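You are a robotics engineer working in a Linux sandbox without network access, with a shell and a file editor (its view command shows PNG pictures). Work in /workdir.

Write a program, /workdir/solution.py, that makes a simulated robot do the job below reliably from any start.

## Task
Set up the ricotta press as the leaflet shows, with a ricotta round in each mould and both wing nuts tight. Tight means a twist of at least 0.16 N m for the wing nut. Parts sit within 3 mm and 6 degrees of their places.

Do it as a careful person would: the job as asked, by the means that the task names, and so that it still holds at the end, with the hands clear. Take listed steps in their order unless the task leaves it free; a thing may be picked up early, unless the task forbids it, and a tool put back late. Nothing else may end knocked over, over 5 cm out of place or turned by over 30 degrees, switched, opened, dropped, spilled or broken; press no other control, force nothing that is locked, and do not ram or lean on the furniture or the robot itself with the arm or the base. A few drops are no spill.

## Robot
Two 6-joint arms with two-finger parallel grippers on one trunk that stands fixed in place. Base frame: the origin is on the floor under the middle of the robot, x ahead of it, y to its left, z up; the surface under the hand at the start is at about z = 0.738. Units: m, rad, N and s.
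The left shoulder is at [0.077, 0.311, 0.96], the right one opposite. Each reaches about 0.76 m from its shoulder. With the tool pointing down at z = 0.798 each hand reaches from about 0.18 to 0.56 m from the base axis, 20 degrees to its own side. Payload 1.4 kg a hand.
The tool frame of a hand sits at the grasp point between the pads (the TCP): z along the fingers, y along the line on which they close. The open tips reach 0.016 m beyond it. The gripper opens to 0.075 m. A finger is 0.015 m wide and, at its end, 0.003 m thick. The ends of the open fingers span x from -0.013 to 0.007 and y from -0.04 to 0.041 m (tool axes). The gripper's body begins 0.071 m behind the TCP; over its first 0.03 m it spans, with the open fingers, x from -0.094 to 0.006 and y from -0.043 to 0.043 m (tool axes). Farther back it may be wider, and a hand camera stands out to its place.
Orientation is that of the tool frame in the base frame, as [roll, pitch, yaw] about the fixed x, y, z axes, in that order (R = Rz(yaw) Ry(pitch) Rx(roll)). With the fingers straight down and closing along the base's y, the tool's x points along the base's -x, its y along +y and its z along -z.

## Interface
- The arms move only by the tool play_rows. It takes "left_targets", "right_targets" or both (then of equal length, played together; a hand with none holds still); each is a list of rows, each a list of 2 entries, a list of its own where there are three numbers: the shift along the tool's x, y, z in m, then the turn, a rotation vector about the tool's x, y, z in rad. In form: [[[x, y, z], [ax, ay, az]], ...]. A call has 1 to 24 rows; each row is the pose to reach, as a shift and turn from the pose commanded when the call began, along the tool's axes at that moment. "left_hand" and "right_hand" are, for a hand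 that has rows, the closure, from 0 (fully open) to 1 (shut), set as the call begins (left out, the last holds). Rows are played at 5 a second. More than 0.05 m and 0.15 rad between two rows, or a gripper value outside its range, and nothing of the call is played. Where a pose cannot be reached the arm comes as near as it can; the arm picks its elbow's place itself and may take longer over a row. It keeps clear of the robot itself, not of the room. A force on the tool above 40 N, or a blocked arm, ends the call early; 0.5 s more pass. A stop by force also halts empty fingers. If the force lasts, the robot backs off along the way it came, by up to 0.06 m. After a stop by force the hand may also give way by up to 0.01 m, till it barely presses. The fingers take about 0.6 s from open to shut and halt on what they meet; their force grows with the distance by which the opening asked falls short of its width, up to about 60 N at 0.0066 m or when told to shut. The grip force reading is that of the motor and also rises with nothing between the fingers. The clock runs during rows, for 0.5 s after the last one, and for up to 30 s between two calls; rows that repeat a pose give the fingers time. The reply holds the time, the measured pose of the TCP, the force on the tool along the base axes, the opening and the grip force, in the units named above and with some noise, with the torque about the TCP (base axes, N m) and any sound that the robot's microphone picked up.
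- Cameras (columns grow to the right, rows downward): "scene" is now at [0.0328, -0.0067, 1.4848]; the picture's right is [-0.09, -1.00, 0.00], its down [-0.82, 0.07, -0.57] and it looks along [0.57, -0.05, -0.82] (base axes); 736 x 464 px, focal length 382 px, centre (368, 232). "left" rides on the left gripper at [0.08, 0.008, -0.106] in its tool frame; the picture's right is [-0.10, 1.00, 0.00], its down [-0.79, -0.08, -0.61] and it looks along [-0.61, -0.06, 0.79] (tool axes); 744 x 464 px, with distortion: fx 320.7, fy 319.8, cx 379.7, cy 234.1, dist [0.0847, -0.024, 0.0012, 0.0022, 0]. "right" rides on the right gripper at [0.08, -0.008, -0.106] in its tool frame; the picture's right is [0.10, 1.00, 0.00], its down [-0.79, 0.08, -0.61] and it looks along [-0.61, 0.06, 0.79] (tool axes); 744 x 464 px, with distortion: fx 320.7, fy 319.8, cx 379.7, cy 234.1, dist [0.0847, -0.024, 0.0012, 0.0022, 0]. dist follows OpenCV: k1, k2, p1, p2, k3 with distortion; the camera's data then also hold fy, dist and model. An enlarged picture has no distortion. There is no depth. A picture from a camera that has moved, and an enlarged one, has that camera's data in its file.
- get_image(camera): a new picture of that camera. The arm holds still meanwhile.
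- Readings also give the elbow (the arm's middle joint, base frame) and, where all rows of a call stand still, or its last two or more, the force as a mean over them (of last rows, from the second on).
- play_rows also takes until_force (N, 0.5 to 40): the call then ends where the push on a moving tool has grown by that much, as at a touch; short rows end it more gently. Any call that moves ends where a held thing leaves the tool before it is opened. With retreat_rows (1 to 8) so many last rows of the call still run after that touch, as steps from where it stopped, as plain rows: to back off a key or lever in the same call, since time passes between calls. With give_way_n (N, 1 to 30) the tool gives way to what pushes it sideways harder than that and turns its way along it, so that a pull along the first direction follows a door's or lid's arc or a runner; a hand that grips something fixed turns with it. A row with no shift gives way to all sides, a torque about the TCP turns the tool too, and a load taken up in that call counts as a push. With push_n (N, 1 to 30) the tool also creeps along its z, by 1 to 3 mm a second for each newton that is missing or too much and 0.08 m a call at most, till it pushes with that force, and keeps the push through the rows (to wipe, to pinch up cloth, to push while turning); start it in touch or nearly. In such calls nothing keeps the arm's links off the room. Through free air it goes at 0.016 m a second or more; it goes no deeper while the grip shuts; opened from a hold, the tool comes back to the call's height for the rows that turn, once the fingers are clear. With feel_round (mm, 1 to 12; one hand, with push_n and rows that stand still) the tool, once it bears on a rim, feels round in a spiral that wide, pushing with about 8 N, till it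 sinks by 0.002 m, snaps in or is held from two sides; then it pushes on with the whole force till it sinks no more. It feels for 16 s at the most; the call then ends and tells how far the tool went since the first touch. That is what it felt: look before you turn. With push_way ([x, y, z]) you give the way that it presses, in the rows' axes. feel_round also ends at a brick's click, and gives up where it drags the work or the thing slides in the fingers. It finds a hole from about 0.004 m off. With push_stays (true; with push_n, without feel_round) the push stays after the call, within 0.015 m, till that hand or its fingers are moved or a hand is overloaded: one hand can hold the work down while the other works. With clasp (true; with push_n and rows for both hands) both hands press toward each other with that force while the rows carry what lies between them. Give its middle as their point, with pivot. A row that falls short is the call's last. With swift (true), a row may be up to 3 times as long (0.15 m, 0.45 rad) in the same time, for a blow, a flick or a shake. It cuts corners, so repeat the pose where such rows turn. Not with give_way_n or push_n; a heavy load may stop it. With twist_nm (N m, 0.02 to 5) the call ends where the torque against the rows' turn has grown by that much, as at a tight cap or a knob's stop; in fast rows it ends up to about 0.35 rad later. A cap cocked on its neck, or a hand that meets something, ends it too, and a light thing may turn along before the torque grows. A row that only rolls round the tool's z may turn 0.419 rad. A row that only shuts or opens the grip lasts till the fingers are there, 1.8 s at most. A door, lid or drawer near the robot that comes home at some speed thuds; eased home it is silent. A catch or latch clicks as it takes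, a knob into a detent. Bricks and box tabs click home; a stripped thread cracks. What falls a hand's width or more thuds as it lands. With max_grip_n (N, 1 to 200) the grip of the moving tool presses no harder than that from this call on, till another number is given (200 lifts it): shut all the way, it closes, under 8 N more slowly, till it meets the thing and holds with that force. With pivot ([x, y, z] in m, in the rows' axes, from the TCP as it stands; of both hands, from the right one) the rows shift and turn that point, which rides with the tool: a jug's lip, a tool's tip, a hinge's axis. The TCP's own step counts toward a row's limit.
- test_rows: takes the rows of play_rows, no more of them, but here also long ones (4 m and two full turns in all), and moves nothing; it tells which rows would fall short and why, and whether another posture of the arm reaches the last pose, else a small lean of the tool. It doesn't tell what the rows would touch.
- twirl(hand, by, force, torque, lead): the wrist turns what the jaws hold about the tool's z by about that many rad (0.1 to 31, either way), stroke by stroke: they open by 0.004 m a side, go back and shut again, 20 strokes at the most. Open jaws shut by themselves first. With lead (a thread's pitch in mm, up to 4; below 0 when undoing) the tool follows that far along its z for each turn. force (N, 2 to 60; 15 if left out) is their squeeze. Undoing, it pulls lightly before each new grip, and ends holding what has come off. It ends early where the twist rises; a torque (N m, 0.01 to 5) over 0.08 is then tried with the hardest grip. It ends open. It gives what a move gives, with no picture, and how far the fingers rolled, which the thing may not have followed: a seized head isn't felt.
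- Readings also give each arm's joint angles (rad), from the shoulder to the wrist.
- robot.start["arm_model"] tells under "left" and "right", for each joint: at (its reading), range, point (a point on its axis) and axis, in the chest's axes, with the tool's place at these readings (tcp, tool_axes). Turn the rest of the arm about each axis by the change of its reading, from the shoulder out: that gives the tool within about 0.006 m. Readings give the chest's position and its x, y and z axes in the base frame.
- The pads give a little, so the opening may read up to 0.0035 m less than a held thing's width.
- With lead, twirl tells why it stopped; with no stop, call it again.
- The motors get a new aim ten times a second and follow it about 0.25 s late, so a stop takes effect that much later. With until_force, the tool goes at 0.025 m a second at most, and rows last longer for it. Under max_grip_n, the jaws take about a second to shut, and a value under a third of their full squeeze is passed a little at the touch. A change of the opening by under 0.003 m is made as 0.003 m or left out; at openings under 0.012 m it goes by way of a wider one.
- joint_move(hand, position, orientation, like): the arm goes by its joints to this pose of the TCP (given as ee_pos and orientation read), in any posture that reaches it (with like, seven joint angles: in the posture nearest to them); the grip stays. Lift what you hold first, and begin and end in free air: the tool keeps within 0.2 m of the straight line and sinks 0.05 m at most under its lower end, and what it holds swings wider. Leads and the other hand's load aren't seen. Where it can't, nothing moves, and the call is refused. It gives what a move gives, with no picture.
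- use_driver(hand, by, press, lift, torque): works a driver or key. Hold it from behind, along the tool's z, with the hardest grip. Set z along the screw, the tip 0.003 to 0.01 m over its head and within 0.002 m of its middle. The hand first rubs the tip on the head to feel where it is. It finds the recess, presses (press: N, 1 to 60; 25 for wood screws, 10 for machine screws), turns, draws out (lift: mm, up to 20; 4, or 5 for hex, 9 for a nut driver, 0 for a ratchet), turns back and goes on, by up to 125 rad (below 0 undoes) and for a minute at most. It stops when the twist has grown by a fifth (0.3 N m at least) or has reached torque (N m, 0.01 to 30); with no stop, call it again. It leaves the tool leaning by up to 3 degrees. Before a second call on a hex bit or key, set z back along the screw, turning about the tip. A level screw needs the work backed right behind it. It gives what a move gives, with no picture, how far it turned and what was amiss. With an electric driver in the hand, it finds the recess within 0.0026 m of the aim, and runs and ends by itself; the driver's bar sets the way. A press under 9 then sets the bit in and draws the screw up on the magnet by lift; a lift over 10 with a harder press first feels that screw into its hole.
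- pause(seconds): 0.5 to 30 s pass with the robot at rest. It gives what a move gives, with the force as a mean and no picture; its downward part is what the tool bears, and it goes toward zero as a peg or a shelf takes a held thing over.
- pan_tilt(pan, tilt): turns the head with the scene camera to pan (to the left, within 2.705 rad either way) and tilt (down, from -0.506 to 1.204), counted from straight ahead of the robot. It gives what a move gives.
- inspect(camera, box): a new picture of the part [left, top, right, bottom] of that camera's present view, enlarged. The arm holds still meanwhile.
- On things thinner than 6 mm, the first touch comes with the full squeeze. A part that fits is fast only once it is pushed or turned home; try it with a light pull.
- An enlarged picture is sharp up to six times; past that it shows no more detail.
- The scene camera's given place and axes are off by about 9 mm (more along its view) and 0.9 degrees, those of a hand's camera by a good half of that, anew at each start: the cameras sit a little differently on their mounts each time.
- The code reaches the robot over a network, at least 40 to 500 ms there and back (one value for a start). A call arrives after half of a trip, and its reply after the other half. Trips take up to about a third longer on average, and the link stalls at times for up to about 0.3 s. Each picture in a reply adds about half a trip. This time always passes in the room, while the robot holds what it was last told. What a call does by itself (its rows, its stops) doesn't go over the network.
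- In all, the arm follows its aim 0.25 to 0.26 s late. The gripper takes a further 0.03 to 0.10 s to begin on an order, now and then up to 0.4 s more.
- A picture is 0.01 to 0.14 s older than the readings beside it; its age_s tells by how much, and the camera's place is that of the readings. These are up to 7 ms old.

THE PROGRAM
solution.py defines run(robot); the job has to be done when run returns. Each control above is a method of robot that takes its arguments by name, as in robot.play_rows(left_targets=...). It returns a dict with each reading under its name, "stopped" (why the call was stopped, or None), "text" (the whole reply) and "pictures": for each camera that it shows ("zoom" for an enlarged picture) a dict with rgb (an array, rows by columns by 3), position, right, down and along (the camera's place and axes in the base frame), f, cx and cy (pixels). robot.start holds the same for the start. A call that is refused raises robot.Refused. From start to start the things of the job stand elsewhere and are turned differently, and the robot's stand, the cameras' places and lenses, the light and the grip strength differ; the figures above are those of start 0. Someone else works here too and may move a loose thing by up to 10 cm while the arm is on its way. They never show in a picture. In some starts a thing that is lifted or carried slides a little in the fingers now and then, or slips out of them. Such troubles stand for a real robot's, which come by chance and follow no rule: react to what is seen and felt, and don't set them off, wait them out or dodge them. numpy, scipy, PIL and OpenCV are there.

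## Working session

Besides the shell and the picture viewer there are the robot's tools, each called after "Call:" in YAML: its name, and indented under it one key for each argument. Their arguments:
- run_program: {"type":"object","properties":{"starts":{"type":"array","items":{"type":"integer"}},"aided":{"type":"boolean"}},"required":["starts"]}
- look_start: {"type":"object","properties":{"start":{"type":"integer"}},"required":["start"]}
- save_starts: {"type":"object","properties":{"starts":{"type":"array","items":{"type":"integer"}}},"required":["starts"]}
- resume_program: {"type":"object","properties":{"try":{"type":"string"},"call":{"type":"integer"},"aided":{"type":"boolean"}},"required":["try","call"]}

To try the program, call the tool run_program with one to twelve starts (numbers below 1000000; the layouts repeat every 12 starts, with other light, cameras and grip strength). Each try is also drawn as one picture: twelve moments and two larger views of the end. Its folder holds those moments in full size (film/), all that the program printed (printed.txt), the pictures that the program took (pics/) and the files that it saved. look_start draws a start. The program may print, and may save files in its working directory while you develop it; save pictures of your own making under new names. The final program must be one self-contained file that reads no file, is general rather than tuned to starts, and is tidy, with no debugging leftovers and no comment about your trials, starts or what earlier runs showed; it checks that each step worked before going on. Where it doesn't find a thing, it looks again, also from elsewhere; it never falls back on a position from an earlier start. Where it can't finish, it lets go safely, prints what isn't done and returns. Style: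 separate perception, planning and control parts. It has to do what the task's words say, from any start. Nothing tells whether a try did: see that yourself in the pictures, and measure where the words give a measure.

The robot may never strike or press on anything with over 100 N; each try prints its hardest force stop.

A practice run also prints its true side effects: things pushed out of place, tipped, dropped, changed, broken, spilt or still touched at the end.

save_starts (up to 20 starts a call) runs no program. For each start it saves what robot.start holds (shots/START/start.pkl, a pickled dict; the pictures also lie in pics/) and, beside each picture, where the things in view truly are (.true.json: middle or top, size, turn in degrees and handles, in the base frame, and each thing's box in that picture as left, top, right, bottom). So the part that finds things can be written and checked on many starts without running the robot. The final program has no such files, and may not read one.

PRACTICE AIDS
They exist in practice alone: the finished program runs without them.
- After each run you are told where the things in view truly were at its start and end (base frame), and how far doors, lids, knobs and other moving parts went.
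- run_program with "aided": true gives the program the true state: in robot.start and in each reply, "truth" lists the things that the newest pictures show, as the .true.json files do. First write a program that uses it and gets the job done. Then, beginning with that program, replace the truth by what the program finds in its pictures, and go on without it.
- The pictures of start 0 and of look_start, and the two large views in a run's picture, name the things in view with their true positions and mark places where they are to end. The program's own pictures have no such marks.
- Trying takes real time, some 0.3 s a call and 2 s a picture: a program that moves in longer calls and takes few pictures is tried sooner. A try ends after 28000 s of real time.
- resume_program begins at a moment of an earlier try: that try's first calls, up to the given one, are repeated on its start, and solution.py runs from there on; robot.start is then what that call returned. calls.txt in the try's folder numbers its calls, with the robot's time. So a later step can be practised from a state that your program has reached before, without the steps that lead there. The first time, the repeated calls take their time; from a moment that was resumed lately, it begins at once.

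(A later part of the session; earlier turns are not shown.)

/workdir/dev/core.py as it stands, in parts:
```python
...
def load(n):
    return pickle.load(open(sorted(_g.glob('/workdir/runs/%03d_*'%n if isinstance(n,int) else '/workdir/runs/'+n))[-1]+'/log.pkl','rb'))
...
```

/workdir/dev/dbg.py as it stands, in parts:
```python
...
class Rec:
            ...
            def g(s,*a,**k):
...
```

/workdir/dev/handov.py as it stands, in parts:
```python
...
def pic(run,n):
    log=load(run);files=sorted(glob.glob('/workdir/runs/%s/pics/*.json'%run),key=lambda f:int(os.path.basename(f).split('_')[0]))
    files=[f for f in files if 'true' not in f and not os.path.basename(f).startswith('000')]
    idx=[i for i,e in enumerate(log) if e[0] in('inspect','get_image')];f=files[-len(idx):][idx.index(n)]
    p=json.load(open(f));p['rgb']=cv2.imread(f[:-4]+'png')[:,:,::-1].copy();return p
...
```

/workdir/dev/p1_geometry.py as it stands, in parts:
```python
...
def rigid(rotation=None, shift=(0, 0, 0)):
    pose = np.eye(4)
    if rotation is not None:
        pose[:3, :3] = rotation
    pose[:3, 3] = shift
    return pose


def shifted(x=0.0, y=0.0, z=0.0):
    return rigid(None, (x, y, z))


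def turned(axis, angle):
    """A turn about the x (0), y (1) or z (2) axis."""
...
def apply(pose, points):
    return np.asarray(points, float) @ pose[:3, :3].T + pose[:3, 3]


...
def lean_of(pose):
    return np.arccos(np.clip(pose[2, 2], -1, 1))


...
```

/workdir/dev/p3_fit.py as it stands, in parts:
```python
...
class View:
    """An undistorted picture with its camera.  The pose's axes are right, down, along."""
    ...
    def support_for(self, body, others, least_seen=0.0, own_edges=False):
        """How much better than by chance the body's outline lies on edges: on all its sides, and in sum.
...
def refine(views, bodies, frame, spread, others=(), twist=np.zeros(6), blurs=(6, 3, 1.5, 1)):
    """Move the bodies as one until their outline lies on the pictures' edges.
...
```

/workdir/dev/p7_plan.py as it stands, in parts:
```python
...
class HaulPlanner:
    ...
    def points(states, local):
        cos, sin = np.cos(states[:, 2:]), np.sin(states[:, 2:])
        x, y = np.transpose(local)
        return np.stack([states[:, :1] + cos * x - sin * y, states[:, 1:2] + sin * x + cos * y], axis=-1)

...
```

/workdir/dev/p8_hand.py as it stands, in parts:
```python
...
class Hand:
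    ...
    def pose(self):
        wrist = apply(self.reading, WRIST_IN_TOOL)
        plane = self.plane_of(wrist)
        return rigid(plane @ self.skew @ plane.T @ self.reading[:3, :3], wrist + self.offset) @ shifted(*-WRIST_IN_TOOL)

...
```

```bash
cd /workdir && cat /tmp/fa2.py; cat dev/dbg.py; cat dev/core.py; ls runs | tail -40; df -h /workdir | tail -1; nproc
```

```text
import sys; sys.path.insert(0,'/workdir/dev')
from handov import *
import dbg,collections,handov,functools
handov.load=functools.lru_cache(1)(load)
S=collections.defaultdict(list)
for d in sorted(glob.glob('/workdir/runs/03[01]_*')):
    r=d.split('/')[-1];last={}
    for f in pickle.load(open(d+'/fits.pkl','rb')):
        if f['who']=='pinpoint' and f['bodies'][0].kind!='rod' and f['fit'].score>.35: last[f['n']]=f
    for n,f in last.items():
        v=View(pic(r,n));v.pose=f['pose'];v.screens=f['screens'];b=f['bodies'][0]
        S[b.kind].append((round(v.support_for(b.at(f['fit'].motion@b.pose),f['others'])[0],2),r[-3:],n))
for k,v in S.items(): v.sort();print(k,v[len(v)//2][0],v[:12])
import core,pickle,sys,os,time,traceback
from core import *
NAME={'cheese mould':'mould','ricotta round':'round','wooden follower':'follower','pressing bar':'bar','rod spacer':'spacer','wing nut':'nut','press base':'press'}
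class Rec:
    def __init__(s,robot):
        s._r=robot;s.start=robot.start;s.Refused=robot.Refused;s.log=[('start',{},robot.start)];s.truth=robot.start.get('truth',[]);s.n=0
    def __getattr__(s,n):
        if n.startswith('__'): raise AttributeError(n)
        def f(**kw):
            if s.n>CAP[0]: raise RuntimeError('dev call cap')
            r=getattr(s._r,n)(**kw);s.n+=1;s.log.append((n,kw,{k:v for k,v in r.items() if k!='pictures'}))
            if 'pictures' in r and r['pictures']: s.pic=r['pictures'];s.truth=r.get('truth',[])
            if r.get('stopped'): say('   STOP',n,r['stopped'])
            if 'heard' in r['text'].lower() or 'sound' in r['text'].lower(): say('   SOUND',[l for l in r['text'].splitlines() if 'heard' in l.lower() or 'sound' in l.lower()])
            return r
        return f
    def save(s): pickle.dump(s.log,open('log.pkl','wb'));pickle.dump(FITS,open('fits.pkl','wb'))
CAP=[1500];R=[None];FITS=[]
def say(*a):
    with open('dbg.txt','a') as f: print('%4d'%R[0].n,*a,file=f)
def mm(x,d=1): return np.round(np.array(x)*1e3,d)
def tw(T): return np.round(to_twist(T)*[1e3,1e3,1e3,57.3,57.3,57.3],1)
def truth(kind=None): return [(NAME.get(t['name']),t['centre'],t['yaw'],t['tilt']) for t in R[0].truth if NAME.get(t['name']) and kind in(None,NAME.get(t['name']))]
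def install(robot):
    R[0]=rec=Rec(robot);os.makedirs('fit',exist_ok=True)
    real=core.search;count=[0]
    def search(views,bodies,frame,spread,*a,**k):
        f=real(views,bodies,frame,spread,*a,**k);v=views[0];who=sys._getframe(1).f_code.co_name
        if who=='calibrate': return f
        others=a[0] if a else k.get('others',())
        moved=[b.at(f.motion@b.pose) for b in bodies]
        if not hasattr(v,'im'): v.im=draw(v,[]);v.tag='%04d'%rec.n;v.row=0
        v.im=draw(v,moved,others,im=v.im,col={'locate':(0,0,255),'weigh_up_grasp':(0,255,0)}.get(who,(255,0,0)));v.row+=1
        cv2.putText(v.im,'%s %.2f'%(who,f.score),(5,20+18*v.row),0,.5,(0,255,255),1)
        cv2.imwrite('fit/%s.jpg'%v.tag,v.im)
        P=bodies[0].place
        FITS.append(dict(n=rec.n,who=who,pose=v.pose,screens=v.screens,bodies=[b.at(b.pose) for b in bodies],frame=frame,spread=spread,others=[b.at(b.pose) for b in others],fit=f))
        say('   fit %-14s %-8s %d sc %.2f n %3d cost %4.1f'%(who,bodies[0].kind,len(bodies),f.score,f.count,f.cost),mm(apply(f.motion,P)-P),tw(f.motion)[3:])
        return f
    core.search=search
    return rec
def state(h,tag=''):
    say(tag,h.side,'p',mm(h.place),'ori',np.round(np.degrees(Rotation.from_matrix((h.pose@FINGERS_DOWN)[:3,:3]).as_euler('xyz')),1),'strain',mm(h.strain[:3]),np.round(h.strain[3:]*57.3,1),'F',h.read('force'),'M',h.read('moment'),'op',mm(h.opening))
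Link.__getstate__=lambda s:{'readings':{k:v for k,v in s.readings.items() if k!='pictures'}}
def restore(path,robot,link_of):
    st=pickle.load(open('/workdir/runs/'+path,'rb'));link=link_of(st);link.robot=robot;link.readings.update(robot.start);return st
def guarded(main):
    def run(robot):
        robot=install(robot)
        try: main(robot)
        except Exception: say(traceback.format_exc());print(traceback.format_exc()[-600:])
        finally: robot.save()
    return run
def trace(cls,*names):
    for name in names:
        def wrap(f,name=name):
            def g(s,*a,**k):
                h=getattr(s,'hand',s if isinstance(s,Hand) else None)
                if name in LOUD: say('>>',name,*[x for x in a if isinstance(x,(str,int))])
                try: r=f(s,*a,**k)
                except (Trouble,ValueError,cv2.error) as t:
                    if name in('work','get_ready'): say('TROUBLE',t,[x.name for x in traceback.extract_tb(t.__traceback__) if x.name!='g']);checkpoint(s,'trouble')
                    raise
                if name in AFTER: AFTER[name](s,a,r)
                return r
            return g
        setattr(cls,name,wrap(getattr(cls,name)))
def rel(s,kind,end):
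    b=s.bench;P=inverse(b.press.pose)@b.seated[kind,end].pose;return mm(P[:3,3]/b.scale),round(lean_of(P)/DEG,1)
def true_rel():
    T=[t for t in R[0].truth if t['name']=='press base']
    if not T: return ''
    p=T[0];s=p['size'][0]/.24;P=inverse(upright([*p['centre'][:2],p['foot_top_z'][0]],p['yaw']*DEG))
    return [(NAME[t['name']],mm(apply(P,[*t['centre'][:2],t['foot_top_z'][0]])/s,0).tolist(),t['tilt']) for t in R[0].truth if NAME.get(t['name'],'press')!='press' and t['foot_top_z'][0]>p['foot_top_z'][0]+.015]
LOUD={'take','put','haul','install','release','screw','work','hunt','review','set_down','stand_down','approach_press'}
AFTER=dict(
 settle=lambda s,a,r: say('   settle',mm(difference(a[0],s.pose)[:3]),np.round(difference(a[0],s.pose)[3:]/DEG,1)),
 close_in=lambda s,a,r: say('   close_in',mm(difference(a[0],s.hand.pose)[:3]),'strain',mm(s.hand.strain[:3])),
 take=lambda s,a,r: say('   took',a[0].kind,'width',mm(r),'expected',mm(s.bench.size(WIDTH[a[0].kind])),'true',[mm(t['size'][1]) for t in R[0].truth if NAME.get(t['name'])==a[0].kind][:1],'grasp',tw(s.hand.grasp)),
 sink=lambda s,a,r: say('   sink foot-mouth',mm(s.hand.carried().place-a[0]),'z/s',mm((s.hand.carried().place[2]-s.bench.press.place[2])/s.bench.scale),'strain',mm(s.hand.strain[:3]),'F',s.hand.read('force')),
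 choose=lambda s,a,r: say('   choose',r[2].hand.side,mm(r[0].place,0),'lean',round(lean_of(r[0].pose)/DEG),'end',r[1],np.round(np.degrees([heading_of(r[3]),tilt_of(r[3])]))),
 judge_seat=lambda s,a,r: say('   judge',a[0].kind,r,mm((inverse(s.bench.press.pose)@a[0].pose)[:3,3]/s.bench.scale),round(lean_of(a[0].pose)/DEG),'true',[t[1:] for t in true_rel() if t[0]==a[0].kind]),
 survey_press=lambda s,a,r: r and say('   press',mm(s.bench.press.place,0),round(yaw_of(s.bench.press.pose)/DEG),'scale %.3f'%s.bench.scale,truth('press')),
 survey=lambda s,a,r: say('   parts',[b.kind[0]+('' if lean_of(b.pose)<.01 else '%d'%(lean_of(b.pose)/DEG)) for b in s.bench.loose],len(s.bench.trays),len(s.bench.free_spots)),
 hunt=lambda s,a,r: say('   hunted',a[0],[(mm(b.place,0),round(lean_of(b.pose)/DEG)) for b in s.bench.loose if b.kind==a[0]],truth(a[0])),
 haul=lambda s,a,r: say('   hauled',s.hand.side,mm(a[1][0][:2,3],0),'->',mm(a[1][-1][:2,3],0),round(yaw_of(a[1][-1])/DEG)),
 swing=lambda s,a,r: say('     swing %.0f'%(a[1]/DEG),r,'strain',mm(s.strain[:3]),round(s.strain[5]/DEG,1),'Mz',s.read('moment')[2],'op',mm(s.opening)),
 sight_nut=lambda s,a,r: say('   nut z/s',mm((s.bench.seated['nut',a[0]].place[2]-s.bench.press.place[2])/s.bench.scale),round(yaw_of(s.bench.seated['nut',a[0]].pose)/DEG),[(t[1][2],t[2]) for t in truth('nut')],truth('press')),
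 is_caught=lambda s,a,r: say('   caught',r,[mm(np.array(x[2][s.hand.side+'_ee_pos'])-R[0].log[-4][2][s.hand.side+'_ee_pos']) for x in R[0].log[-3:]]),
 grip_rod=lambda s,a,r: state(s.hand,'   rod'),
 bear_down=lambda s,a,r: state(s,'   bears'),
 screw=lambda s,a,r: say('   screwed',a[0],round(r,2)),
 install=lambda s,a,r: checkpoint(s,a[0]),
 get_ready=lambda s,a,r: (say('   truth',truth()),checkpoint(s,'ready')),
 calibrate=lambda s,a,r: isinstance(s,Eye) and say('   calibrate',s.calibrated,tw(s.correction)),
)
for cls in (Hand,Worker,Job,Surveyor,Eye): trace(cls,*[n for n in set(AFTER)|LOUD if n in vars(cls)])
def checkpoint(job,name):
    pickle.dump(job,open('ck_%d_%s.pkl'%(R[0].n+getattr(job,'n0',0),name),'wb'))
def resume_job(path,robot):
    job=restore(path,robot,lambda j:j.link);job.n0=int(path.split('ck_')[1].split('_')[0]);return job
import glob as _g, pickle, sys, os
for _f in sorted(_g.glob('/workdir/dev/p[0-9]_*.py')):
    exec(compile(open(_f).read(),_f,'exec'))
np.set_printoptions(precision=4,suppress=True,linewidth=170)
from sheet import sheet
def load(n):
    return pickle.load(open(sorted(_g.glob('/workdir/runs/%03d_*'%n if isinstance(n,int) else '/workdir/runs/'+n))[-1]+'/log.pkl','rb'))
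def draw(view,bodies,others=(),im=None,col=(0,0,255),k=1,spacing=7):
    if im is None: im=cv2.resize((255*(view.rgb[:,:,::-1]/255.)**0.75).astype(np.uint8),None,fx=k,fy=k,interpolation=cv2.INTER_CUBIC)
    if bodies:
      for p in view.outline(bodies,others,spacing)[1]:
        cv2.circle(im,tuple(np.round(((p+.5)*k-.5)*16).astype(int)),12,col,-1,cv2.LINE_AA,4)
    return im
Planner.snags=[]
Bench.blanks=[]
026_start167
027_start168
027_start169
027_start170
027_start173
027_start174
027_start175
027_start176
027_start179
028_start180
028_start181
029_start181
030_start182
030_start183
030_start184
030_start185
030_start186
030_start187
030_start188
030_start189
030_start190
030_start191
030_start192
030_start193
031_start168
031_start173
031_start176
031_start179
031_start196
031_start197
031_start198
031_start199
032_start168
032_start199
032_start200
032_start201
032_start202
032_start203
032_start205
032_start206
/dev/vda        252G   15G   67G  18% /
2
```

```bash
cd /workdir && cat dev/p7_plan.py
```

```text
# ----------------------------------------------------------------------------
# Planning: grasps and ways that are within reach and clear of everything
# ----------------------------------------------------------------------------
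GRIP_DEPTH = {"mould": 22, "round": 10, "follower": 14, "bar": 6, "spacer": 7, "nut": 4}
JAW_ROOM = {"mould": 0.02, "round": 0.02, "follower": 0.024, "bar": 0.013, "spacer": 0.018, "nut": 0.014}
PEEK = {"bar": (0.0, 0.028, 0.01), "spacer": (0.006, 0.009, 0.014), "nut": (0.006, 0.009, 0.014)}
BAR_GRIP_X = 50.0
LOOK_DISTANCE = 0.075
LEAST_MARGIN = 0.07
STEEPEST = 52 * DEG
FEASIBLE = -0.45
STROKE = (106 * DEG, -90 * DEG)


def pad_pose(place, heading, tilt):
    """The tool's pose with the middle of its pads at place."""
    return tool_pose(place, heading, tilt) @ shifted(*-PAD)


def lowest_tip(tool, opening):
    return apply(tool, grid([-0.005, 0.007], [-opening / 2, opening / 2], [TIP_REACH]))[:, 2].min()


def backed_off(tool, distance):
    """The tool drawn back on a line between its own axis and the vertical."""
    way = UP - 1.5 * tool[:3, 2]
    return rigid(None, way * distance / norm(way)) @ tool


def park_pose(side):
    return tool_pose([0.19, 0.46 * SIDES[side], 1.0], -25 * DEG * SIDES[side], 10 * DEG)


def holding(grasp, place, heading):
    """The tool's pose that has a part, held as in grasp, upright at place."""
    tool = inverse(grasp)
    return upright(place, heading - heading_of(tool)) @ tool


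def best_of(options):
    """The option, a tuple that begins with its worth, that is worth most."""
    return max(options, key=lambda option: option[0], default=(-9.0, None))


class Planner:
    def __init__(self, bench):
        self.bench, self.snags = bench, []

    def is_taken_endwise(self, part):
        """A nut on its side, or a spacer that lies along a tray's rim, offers the fingers only its two faces."""
        sides = self.bench.middle(part) + np.outer(np.linspace(-0.018, 0.018, 9), np.cross(part.pose[:3, 2], UP))
        return 60 * DEG < lean_of(part.pose) < 140 * DEG and (
            part.kind == "nut" or part.kind == "spacer" and self.bench.over_rim(sides))

    def grip_width(self, part):
        return self.bench.size((HEIGHT if self.is_taken_endwise(part) else WIDTH)[part.kind])

    def jaw_gap(self, kind):
        return min(FULL_OPENING, self.bench.size(WIDTH[kind]) + JAW_ROOM[kind])

    def swept_hand(self, kind):
        """The hand's points with the fingers shut on a part of this kind, and opened off it."""
        return np.vstack([hand_points(self.bench.size(WIDTH[kind])), hand_points(self.jaw_gap(kind))])

    def grip_pose(self, part, spin, tilt):
        """The tool's pose on a part: turned by spin about the part's axis and tilted against it."""
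        if self.is_taken_endwise(part):
            x, y, z = part.pose[:3, 2]
            hub = upright(self.bench.middle(part), np.arctan2(-x, y)) @ turned(0, np.arcsin(z))
            return hub @ pad_pose(self.bench.size(9) * UP, spin, tilt)
        place = (self.bench.size(HEIGHT[part.kind]) - GRIP_DEPTH[part.kind] * MM) * UP
        if part.kind == "bar":
            place = place - self.bench.size(BAR_GRIP_X) * level(spin)
        tool = part.pose @ pad_pose(place, spin, tilt)
        dip = part.points[:, 2].min() + 3 * MM - lowest_tip(tool, self.jaw_gap(part.kind))
        return raised(tool, np.clip(dip, 0, 5 * MM))

    def rise_over_rim(self, tool, opening):
        """How much higher the tool has to be so that the closing fingers do not catch a tray's rim."""
        dip = self.bench.table + TRAY_RIM + 2 * MM - lowest_tip(tool, opening)
        tips = apply(tool, grid([-0.004, 0.006], np.linspace(-opening / 2, opening / 2, 9), [TIP_REACH]))
        return dip if dip > 0 and self.bench.over_rim(tips) else 0.0

    def clearance(self, tools, points, ignored=(), floor=True):
        """For each tool pose, the least distance from these points of the hand to anything else.

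        Without floor, the points may come as low as the table and graze a tray's rim.
        """
        tools = np.asarray(tools)
        points = (points @ tools[:, :3, :3].transpose(0, 2, 1) + tools[:, None, :3, 3]).reshape(-1, 3)
        gaps = (points[:, 2] - self.bench.table) * (1 if floor else 6)
        for body in self.bench.everything():
            if body not in ignored and body.kind not in ignored:
                top = body.place[2] + (0.03 if body.kind in ("rod", "tray") else 0.08)
                near = (points[:, 2] < top + 0.03) & (np.abs(points[:, :2] - body.place[:2]).max(axis=1) < (
                    0.22 if body.kind in ("press", "bar", "tray") else 0.11))
                if near.any():
                    extra = 0.01 if body.kind in ("tray", "press") and not floor else 0
                    gaps[near] = np.minimum(gaps[near], body.distance(points[near]) + extra)
        return gaps.reshape(len(tools), -1).min(axis=1)

    def comfort(self, hand, tools, points, ignored=(), least_room=-0.003):
        """From 0 (just feasible) to 1: how much room and reach the hand has at these poses.

        It is less near a snag, that is, a pose at which a step has failed.
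        """
        if tools[0][2, 2] > -np.cos(STEEPEST):
            return -9.0
        reach = min((hand.margin(tool) - LEAST_MARGIN) / 0.2 for tool in tools)
        if reach < -0.25:
            return reach - 1
        tips = points[:, 2] > -0.02
        room = min(self.clearance(tools, points[tips], ignored, floor=False).min(),
                   self.clearance(tools, points[~tips], ignored).min())
        if room < least_room:
            return room - 1
        aside = wrapped(heading_of(tools[0]) - bearing(hand.side, tools[0][:3, 3]))
        worth = min(reach, (room - 0.003) / 0.012, 1.0) - 0.1 * abs(aside) - abs(tools[0][2, 1])
        snags = sum(np.all(np.less(apart(snag, tools[0]), (0.04, 20 * DEG))) for snag in self.snags)
        return min(worth, worth * 0.6 ** snags)

    def taking(self, hand, part, tilt):
        """How well and at which pose the tool grips a part with this tilt against its axis."""
        points, options = hand_points(self.jaw_gap(part.kind)), []
        for spin in np.arange(0, 360, 180 if part.kind in ("bar", "nut") or self.is_taken_endwise(part) else 15) * DEG:
            tool = self.grip_pose(part, spin, tilt)
            rise = self.rise_over_rim(tool, self.jaw_gap(part.kind))
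            tool = raised(tool, min(rise, 5 * MM))
            tools = [tool, backed_off(tool, 0.03), backed_off(tool, LOOK_DISTANCE), raised(tool, 0.03)]
            options.append((self.comfort(hand, tools, points, [part]) - rise / 0.01, tool))
        return best_of(options)

    def peek_place(self, hand, kind, mouth, heading):
        """Where to hold a part so that the camera sees both it and the mouth of its seat."""
        ahead, aside, up = PEEK.get(kind, (0.0, 0.0, 0.014))
        inward = np.sign(wrapped(heading - bearing(hand.side, mouth))) or 1
        return mouth + ahead * level(heading) + inward * aside * level(heading + np.pi / 2) + up * UP

    def putting(self, hand, kind, grasp, end):
        """How well and at which heading a part, held as in grasp, goes into a seat.

        With the tool tilted back, the part would hide the seat from the camera.
        """
        if kind in PEEK and tilt_of(inverse(grasp)) < -15 * DEG:
            return best_of([])
        seat, mouth = self.bench.seat(kind, end), self.bench.mouth(kind, end)
        lowest = {"nut": mouth - 0.006 * UP, "round": mouth - 0.024 * UP}.get(kind, seat[:3, 3])
        beneath = {"round": ["mould"], "spacer": ["bar", "rod"], "nut": ["rod"]}.get(kind, [])
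        headings = bearing(hand.side, mouth) + np.arange(-105, 106, 7.5) * DEG
        points, options = self.swept_hand(kind), []
        for heading in yaw_of(seat) + np.array([0, np.pi]) if kind == "bar" else headings:
            places = (lowest, mouth + 0.01 * UP, self.peek_place(hand, kind, mouth, heading))
            tools = [holding(grasp, place, heading) for place in places]
            options.append((self.comfort(hand, tools, points, beneath, 0.002), heading))
        return best_of(options)

    def fetching(self, hand, part, end):
        """How well this hand takes a part to a seat, and the tool's pose on the part for that."""
        options = []
        for tilt in np.arange(0, 49, 4) * DEG:
            worth, tool = self.taking(hand, part, tilt)
            more = self.putting(hand, part.kind, inverse(tool) @ part.pose, end)[0] if worth > FEASIBLE else worth
            if more > FEASIBLE:
                options.append((min(worth, more) + 0.1 * max(worth, more) - 0.3 * tilt, tool))
        return best_of(options)

    def righting(self, hand, part):
        """The same for taking a part to set it down again, as nearly upright as can be."""
        options = []
        for tilt in np.arange(-180, 180, 5) * DEG:
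            worth, tool = self.taking(hand, part, tilt)
            if worth > FEASIBLE:
                lean = abs(tilt if self.is_taken_endwise(part) else tilt - np.clip(tilt, -20 * DEG, 40 * DEG))
                options.append((3 + min(worth, 0.5) - 0.5 * lean - (lean > 35 * DEG), tool))
        return best_of(options)

    def setting_down(self, hand):
        """The tool's pose that has the held part on a free spot, so that it stands or can be righted from there."""
        wanted, roll, points, options = tilt_of(inverse(hand.grasp)), 0.0, self.swept_hand(hand.held.kind), []
        if abs(hand.grasp[1, 2]) > 0.7:
            wanted, roll, points = 0.0, np.sign(hand.grasp[1, 2]) * (STEEPEST - DEG), hand_points(hand.opening)
        spots = sorted(self.bench.free_spots, key=lambda spot: abs(norm(spot - shoulder_of(hand.side)) - 0.42))[:60]
        for tilt in {np.clip(wanted, low * DEG, high * DEG) for low, high in ((-28, 48), (-18, 38))}:
            lean = abs(wanted - tilt)
            for spot in spots:
                for heading in bearing(hand.side, spot) + np.arange(-100, 101, 20) * DEG:
                    part = self.bench.resting(hand.carried(tool_pose(spot, heading, tilt) @ turned(0, -roll)), spot)
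                    tool = part.pose @ inverse(hand.grasp)
                    tools = [raised(tool, 0.004), raised(tool, 0.03), backed_off(tool, LOOK_DISTANCE)]
                    if wanted - tilt > 30 * DEG:
                        again = pad_pose(apply(tool, PAD), heading, -22 * DEG)
                        tools += [again, backed_off(again, LOOK_DISTANCE)]
                    room = self.clearance([raised(part.pose, 0.006)], part.shape.points)[0]
                    if room > 0.005:
                        options.append((self.comfort(hand, tools, points) - 2 * lean, lean, tool))
        options = [(worth, tool) for worth, lean, tool in options if worth + 2 * lean > FEASIBLE]
        if not options:
            raise Trouble(f"there is no room to set the {hand.held.kind} down")
        return best_of(options)[1]

    def viewing(self, hand, kind, end):
        """How well and from which pose this hand's camera looks into a seat."""
        part = self.bench.body(kind, upright(self.bench.mouth(kind, end), yaw_of(self.bench.press.pose)))
        worth, tool = best_of(self.taking(hand, part, tilt) for tilt in np.array([10, 25, 40]) * DEG)
        return worth, backed_off(tool, 0.045)

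    def lookout(self, hand):
        """A pose from which this hand's camera sees behind and beside the press, and the places to look at."""
        press, side = self.bench.press.place, SIDES[hand.side]
        pose = tool_pose([0.4, 0.2 * side, press[2] + 0.24], -65 * DEG * side, 0.0)
        return pose, press + np.array([[0.12, 0.09 * side, 0], [0.12, -0.04 * side, 0], [0.0, 0.14 * side, 0]])

    def overview(self, hand):
        """A pose from which this hand's camera sees all of the press."""
        press = self.bench.press.place
        heading, distance = bearing(hand.side, press), norm((press - shoulder_of(hand.side))[:2])
        return tool_pose(press - max(0.1, distance - 0.4) * level(heading) + 0.25 * UP, heading, 20 * DEG)

    def hauling(self, hand, end, presses):
        """The tool's poses on a rod while the press goes through these poses, and the reach to spare."""
        def tools(tilt):
            places = [apply(press, [end * self.bench.size(ROD_X), 0, self.bench.size(ROD_TOP) - 0.04]) for press in presses]
            return [tool_pose(place, bearing(hand.side, place), tilt) @ shifted(x=0.007) for place in places]

        def spare(tilt):
            poses = [raised(tool, 0.035) for tool in tools(tilt)]
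            return min(0.25, *map(hand.margin, poses)) - 0.1 * tilt

        tilt = max(np.arange(10, 46, 5) * DEG, key=spare)
        return tools(tilt), spare(tilt)

    def turning(self, hand, nut):
        """The tilt at which this hand best swings through half a turn on a nut, and the reach to spare."""
        def spare(tilt):
            headings = bearing(hand.side, nut.place) + np.linspace(*STROKE, 9)
            poses = [self.grip_pose(nut.at(upright(nut.place + 0.006 * UP)), heading, tilt) for heading in headings]
            return min(0.2, *map(hand.margin, poses)) - 0.1 * tilt

        tilt = max(np.arange(0, 26, 5) * DEG, key=spare)
        return tilt, spare(tilt)

    def wound_up(self, hand, nut, tilt):
        """The tool's pose on a nut, turned as far back as the wrist allows."""
        farthest = bearing(hand.side, nut.place) + STROKE[0]
        return self.grip_pose(nut, np.pi * ((farthest - yaw_of(nut.pose)) // np.pi), tilt)

    def route(self, hand, goal):
        """Waypoints from where the hand is to goal; None if there is no free way."""
        points = hand_points(hand.opening)
        if hand.held:
            points = np.vstack([points, apply(hand.grasp, hand.held.shape.points)])
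        for room in (0.03, 0.018, 0.008, 0.002):
            way = Roadmap(self, hand, points, room + hand.doubt[0]).way(hand.pose, goal)
            if way:
                return way
        return None


class Roadmap:
    """Finds a short way on which these points of a hand keep some room to everything."""

    def __init__(self, planner, hand, points, room):
        self.planner, self.hand, self.points, self.room = planner, hand, points, room

    def clearance(self, poses):
        return self.planner.clearance(poses, self.points)

    def roomy(self, poses, margin=0.03):
        poses = [pose for pose in poses if self.hand.margin(pose) >= margin - 1e-6]
        return [pose for pose, gap in zip(poses, self.clearance(poses)) if gap >= self.room] if poses else []

    def is_free(self, start, goal):
        poses = poses_along([start, goal], 0.012, 0.08)
        least = min(0.03, self.hand.margin(start), self.hand.margin(goal)) - 0.005
        return (all(self.hand.margin(pose) >= least for pose in poses[::2])
                and self.clearance(poses).min() >= min(self.room, self.clearance([start, goal]).min() - 0.002))

    def escapes(self, pose):
        inward = -level(bearing(self.hand.side, pose[:3, 3]))
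        return self.roomy([rigid(None, up * UP + back * inward) @ pose for back in (0, 0.02, 0.05, 0.09, 0.15)
                           for up in (0, 0.02, 0.05, 0.08, 0.12, 0.16, 0.2)], min(0.03, self.hand.margin(pose)))

    def detours(self, start, goal):
        middle, across = between(start, goal, 0.5), np.linspace(-0.12, 0.12, 5)
        places = middle[:3, 3] + grid(across, across, [0.02, 0.08, 0.14])
        return self.roomy([pose for place in places if place[0] > 0.22 for pose in (
            rigid(middle[:3, :3], place), tool_pose(place, bearing(self.hand.side, place), 25 * DEG))])

    def way(self, start, goal):
        leaving, arriving = self.escapes(start), self.escapes(goal)
        poses = [start, goal, *leaving, *arriving, *self.detours(start, goal)]
        places, axes = np.array(poses)[:, :3, 3], np.array(poses)[:, :3, :3].reshape(-1, 9)
        lengths = np.linalg.norm(places[:, None] - places, axis=2) + 0.03 * np.linalg.norm(axes[:, None] - axes, axis=2)
        costs = lengths + np.where(lengths > 1e-6, 0.02, 1e-6)
        index = np.arange(len(poses)) - 2
        costs[0, (index < 0) | (index >= len(leaving))] = 0
        costs[(index < len(leaving)) | (index >= len(leaving) + len(arriving)), 1] = 0
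        checked = set()
        for attempt in range(250):
            before, path = dijkstra(costs, indices=0, return_predecessors=True)[1], [1]
            while path[0] > 0:
                path.insert(0, before[path[0]])
            if path[0] < 0:
                break
            for edge in zip(path, path[1:]):
                if edge not in checked and not self.is_free(poses[edge[0]], poses[edge[1]]):
                    costs[edge] = 0
                    for shunned in (costs[edge[0]], costs[:, edge[1]]):
                        shunned[shunned > 0] += 0.004 + 0.0002 * attempt
                    break
                checked.add(edge)
            else:
                return [poses[b] for a, b in zip(path, path[1:]) if lengths[a, b] > 1e-6] or [goal]
        return None


class HaulPlanner:
    """Plans how to draw the loose press to where both arms reach all over it.

    Lifted a little by one rod, the press trails its other end like a barrow.
    A state is its x, y and yaw; a move is the end held, a turn and an advance.
    """

    MOVES = grid(ENDS, np.arange(-80, 81, 5) * DEG, np.arange(-0.015, 0.17, 0.015))
    CELL = 0.005

    def __init__(self, bench):
        self.bench = bench
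        self.start = np.array([*bench.press.place[:2], yaw_of(bench.press.pose)])
        rim = grid(np.linspace(-120, 120, 7), np.linspace(-68, 68, 5), [0])[:, :2]
        self.rim = bench.size(rim[(np.abs(rim) == [120, 68]).any(axis=1)])
        self.room = self.map_room()
        self.least_room = min(0.02, self.room_at(self.start[None])[0] - 0.003)
        self.deepest = self.points(self.start[None], self.rim)[..., 0].max() + 0.005
        self.fronts = [min(corners_of(tray), key=lambda corner: corner[0]) for tray in bench.trays]

    def map_room(self):
        """A map of the distance to the nearest tray or loose part; negative within them."""
        bench = self.bench
        xs, ys = (np.arange(low, high, self.CELL) for low, high in WORK_AREA.T)
        points = grid(xs, ys, [bench.table + 3 * MM])
        gaps = [body.distance(points) for body in [*bench.trays, *bench.loose]]
        room = np.min([np.ones(len(points)), *gaps], axis=0).reshape(len(ys), len(xs))
        return (room - self.CELL * cv2.distanceTransform(np.uint8(room < 0), cv2.DIST_L2, 3)).T

    @staticmethod
    def points(states, local):
        cos, sin = np.cos(states[:, 2:]), np.sin(states[:, 2:])
        x, y = np.transpose(local)
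        return np.stack([states[:, :1] + cos * x - sin * y, states[:, 1:2] + sin * x + cos * y], axis=-1)

    def room_at(self, states):
        cells = np.round((self.points(states, self.rim) - WORK_AREA[0]) / self.CELL).astype(int)
        cells = np.clip(cells, 0, np.array(self.room.shape) - 1)
        return self.room[cells[..., 0], cells[..., 1]].min(axis=1)

    def hauled(self, states, moves, share=1.0):
        end, turn, advance = moves[:, 0], share * moves[:, 1], share * moves[:, 2]
        yaws = states[:, 2] + np.outer([0, 0.5, 1], turn)
        lengths = end * np.array([-self.bench.size(120) + 0 * turn, advance, self.bench.size(120) + 0 * turn])
        shift = np.column_stack([(lengths * np.cos(yaws)).sum(axis=0), (lengths * np.sin(yaws)).sum(axis=0), turn])
        return states + shift

    def rods(self, states):
        return self.points(states, [(end * self.bench.size(ROD_X), 0) for end in ENDS])

    def misfit(self, states):
        """By how many metres the rods and rings lie beyond the easy reach of the arms, or the base on a tray."""
        rods = self.rods(states)
        left, right = (np.linalg.norm(rods - shoulder_of(side)[:2], axis=2) for side in SIDES)
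        is_left = rods[..., 1] > rods[:, ::-1, 1]
        own, other = np.where(is_left, left, right), np.where(is_left, right - 0.52, left - 0.55)
        askew = np.abs(wrapped(states[:, 2] - np.pi / 2, np.pi)) - 10 * DEG
        beyond = (np.maximum(own - 0.4, 0) + 0.5 * np.maximum(other, 0)).sum(axis=1)
        return beyond + 0.06 * np.maximum(askew, 0) + np.clip(10 * (0.005 - self.room_at(states)), 0, 0.1)

    def behind_front(self, states):
        """How far the rods and the middle of the press lie behind the fronts of the trays."""
        points = np.concatenate([self.rods(states), states[:, None, :2]], axis=1)
        if len(self.fronts) != 2:
            return points[..., 0] - 0.37
        a, b = self.fronts
        return points[..., 0] - a[0] - (points[..., 1] - a[1]) * (b[0] - a[0]) / (b[1] - a[1])

    def on_table(self, states):
        """The trays stand on the table, so whatever lies behind their fronts does too."""
        return np.all(self.behind_front(states) >= np.minimum(0.025, self.behind_front(self.start[None])), axis=1)

    def effort(self, states, moves):
        """What each move costs; infinite where it cannot be made."""
        possible, reaches = np.ones(len(states), bool), []
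        for share in np.linspace(0, 1, 6):
            now = self.hauled(states, moves, share)
            held = self.rods(now)[np.arange(len(now)), (moves[:, 0] > 0).astype(int)]
            reaches.append([np.linalg.norm(held - shoulder_of(side)[:2], axis=1) for side in SIDES])
            if share:
                possible &= (self.room_at(now) >= self.least_room) & self.on_table(now)
                possible &= self.points(now, self.rim)[..., 0].max(axis=1) <= self.deepest
        reach = np.max(reaches, axis=0).min(axis=0)
        cost = 0.008 + 0.003 * np.abs(moves[:, 1]) + 0.02 * np.abs(moves[:, 2]) + 0.15 * np.maximum(reach - 0.54, 0)
        return np.where(possible & (reach < 0.61), cost, np.inf)

    def next_move(self):
        """The end to hold and the press's poses along the first move of the best plan; None if it stands well."""
        states, spent, firsts = self.start[None], np.zeros(1), None
        best, least = None, self.misfit(states)[0] - 0.004
        for _ in range(4):
            origin, move = (index.ravel() for index in np.indices((len(states), len(self.MOVES))))
            reached = self.hauled(states[origin], self.MOVES[move])
            misfit = self.misfit(reached)
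            keep = np.flatnonzero(self.on_table(reached))
            keep = keep[np.argsort(misfit[keep] + spent[origin[keep]])[:40000]]
            total = spent[origin[keep]] + self.effort(states[origin[keep]], self.MOVES[move[keep]])
            order = np.argsort(total + misfit[keep])[:min(500, np.isfinite(total).sum())]
            if not len(order):
                break
            keep = keep[order]
            states, spent, firsts = reached[keep], total[order], move[keep] if firsts is None else firsts[origin[keep]]
            if spent[0] + misfit[keep[0]] < least:
                best, least = self.MOVES[firsts[0]], spent[0] + misfit[keep[0]]
        if best is None:
            return None
        path = [self.hauled(self.start[None], best[None], share)[0] for share in np.linspace(0, 1, 9)]
        return int(best[0]), [upright((x, y, self.bench.table), yaw) for x, y, yaw in path]


def corners_of(tray):
    x, y = tray.shape.solids[0].offsets[:2]
    return apply(tray.pose, grid([-x, x], [-y, y], [0]))
```

```bash
cd /workdir && cat > /tmp/nf.py <<'E'
import sys; sys.path.insert(0,'/workdir/dev')
from handov import *
import dbg,collections,handov,functools
handov.load=functools.lru_cache(1)(load)
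out=[]
for d in sorted(glob.glob('/workdir/runs/03[012]_*')):
    r=d.split('/')[-1];last={}
    for f in pickle.load(open(d+'/fits.pkl','rb')):
        if f['who'] in('pinpoint','judge_seat','weigh_up_grasp') and f['bodies'][0].kind=='nut' and f['fit'].score>.3: last[f['n']]=f
    for n,f in last.items():
        v=View(pic(r,n));v.pose=f['pose'];v.screens=f['screens'];b=f['bodies'][0];others=f['others']
        part=b.at(f['fit'].motion@b.pose); H=b.shape.points[:,2].max()/21.5*12
        mid=apply(part.pose,[0,0,H/2])
        def ev(g):
            fit=refine([v],[g],rigid(None,mid),np.repeat([MM,0.02],3),others,blurs=(3,1.5,1))
            return v.support_for(g.at(fit.motion@g.pose),others)
        a=ev(part);c=ev(part.at(part.pose@shifted(z=H)@turned(0,np.pi)))
        out.append((round(c[1]-a[1]),r,n,f['who'],round(f['fit'].score,2),np.round(a,2),np.round(c,2),round(lean_of(part.pose)/DEG)))
out.sort(key=lambda x:-x[0])
print(len(out))
for o in out[:25]: print(o)
print(np.percentile([o[0] for o in out],[5,25,50,75,95]))
E
time python3 /tmp/nf.py
```

```text
263
(34, '032_start205', 597, 'weigh_up_grasp', 0.42, array([ 0.35, 65.97]), array([ 0.48, 99.72]), 1)
(25, '032_start205', 605, 'weigh_up_grasp', 0.39, array([ 0.3 , 37.39]), array([ 0.47, 62.81]), 1)
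(20, '032_start205', 633, 'judge_seat', 0.47, array([ 0.39, 80.12]), array([ 0.56, 99.97]), 2)
(14, '032_start205', 587, 'pinpoint', 0.45, array([ 0.32, 28.83]), array([ 0.45, 42.91]), 0)
(10, '032_start205', 590, 'pinpoint', 0.48, array([ 0.4 , 50.12]), array([ 0.54, 60.17]), 0)
(-11, '030_start189', 562, 'pinpoint', 0.53, array([ 0.48, 44.8 ]), array([ 0.4 , 33.34]), 0)
(-12, '030_start190', 569, 'pinpoint', 0.54, array([ 0.42, 39.25]), array([ 0.37, 27.41]), 0)
(-15, '030_start193', 629, 'pinpoint', 0.5, array([ 0.45, 44.1 ]), array([ 0.36, 29.26]), 0)
(-17, '030_start187', 687, 'pinpoint', 0.51, array([ 0.46, 43.43]), array([ 0.36, 26.76]), 0)
(-20, '030_start185', 636, 'pinpoint', 0.52, array([ 0.43, 38.44]), array([ 0.31, 17.95]), 0)
(-20, '030_start192', 557, 'pinpoint', 0.57, array([ 0.53, 49.21]), array([ 0.41, 29.24]), 0)
(-20, '031_start176', 958, 'pinpoint', 0.53, array([ 0.47, 47.82]), array([ 0.36, 27.5 ]), 0)
(-21, '032_start205', 638, 'pinpoint', 0.5, array([ 0.46, 51.41]), array([ 0.36, 30.84]), 0)
(-22, '030_start186', 605, 'pinpoint', 0.51, array([ 0.45, 47.12]), array([ 0.36, 24.95]), 0)
(-22, '030_start188', 622, 'pinpoint', 0.58, array([ 0.44, 40.32]), array([ 0.31, 17.94]), 0)
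(-22, '031_start198', 941, 'pinpoint', 0.56, array([ 0.48, 48.16]), array([ 0.36, 25.97]), 0)
(-22, '032_start199', 811, 'pinpoint', 0.57, array([ 0.49, 48.62]), array([ 0.35, 26.86]), 0)
(-23, '030_start182', 627, 'pinpoint', 0.57, array([ 0.51, 51.73]), array([ 0.38, 28.97]), 0)
(-23, '030_start192', 511, 'pinpoint', 0.58, array([ 0.5, 48.2]), array([ 0.34, 25.66]), 0)
(-24, '031_start179', 735, 'pinpoint', 0.47, array([ 0.42, 46.55]), array([ 0.32, 22.47]), 0)
(-24, '032_start202', 707, 'pinpoint', 0.53, array([ 0.45, 41.41]), array([ 0.3 , 16.96]), 0)
(-25, '030_start191', 755, 'pinpoint', 0.52, array([ 0.44, 44.66]), array([ 0.3 , 19.99]), 0)
(-26, '030_start187', 641, 'pinpoint', 0.54, array([ 0.51, 59.69]), array([ 0.39, 33.21]), 0)
(-26, '032_start203', 748, 'pinpoint', 0.51, array([ 0.44, 40.88]), array([ 0.29, 14.99]), 0)
(-27, '032_start199', 734, 'pinpoint', 0.56, array([ 0.55, 65.44]), array([ 0.4, 38. ]), 0)
[-122.9  -96.   -67.   -38.   -22. ]
real	0m18.244s
user	0m16.351s
sys	0m1.222s
```

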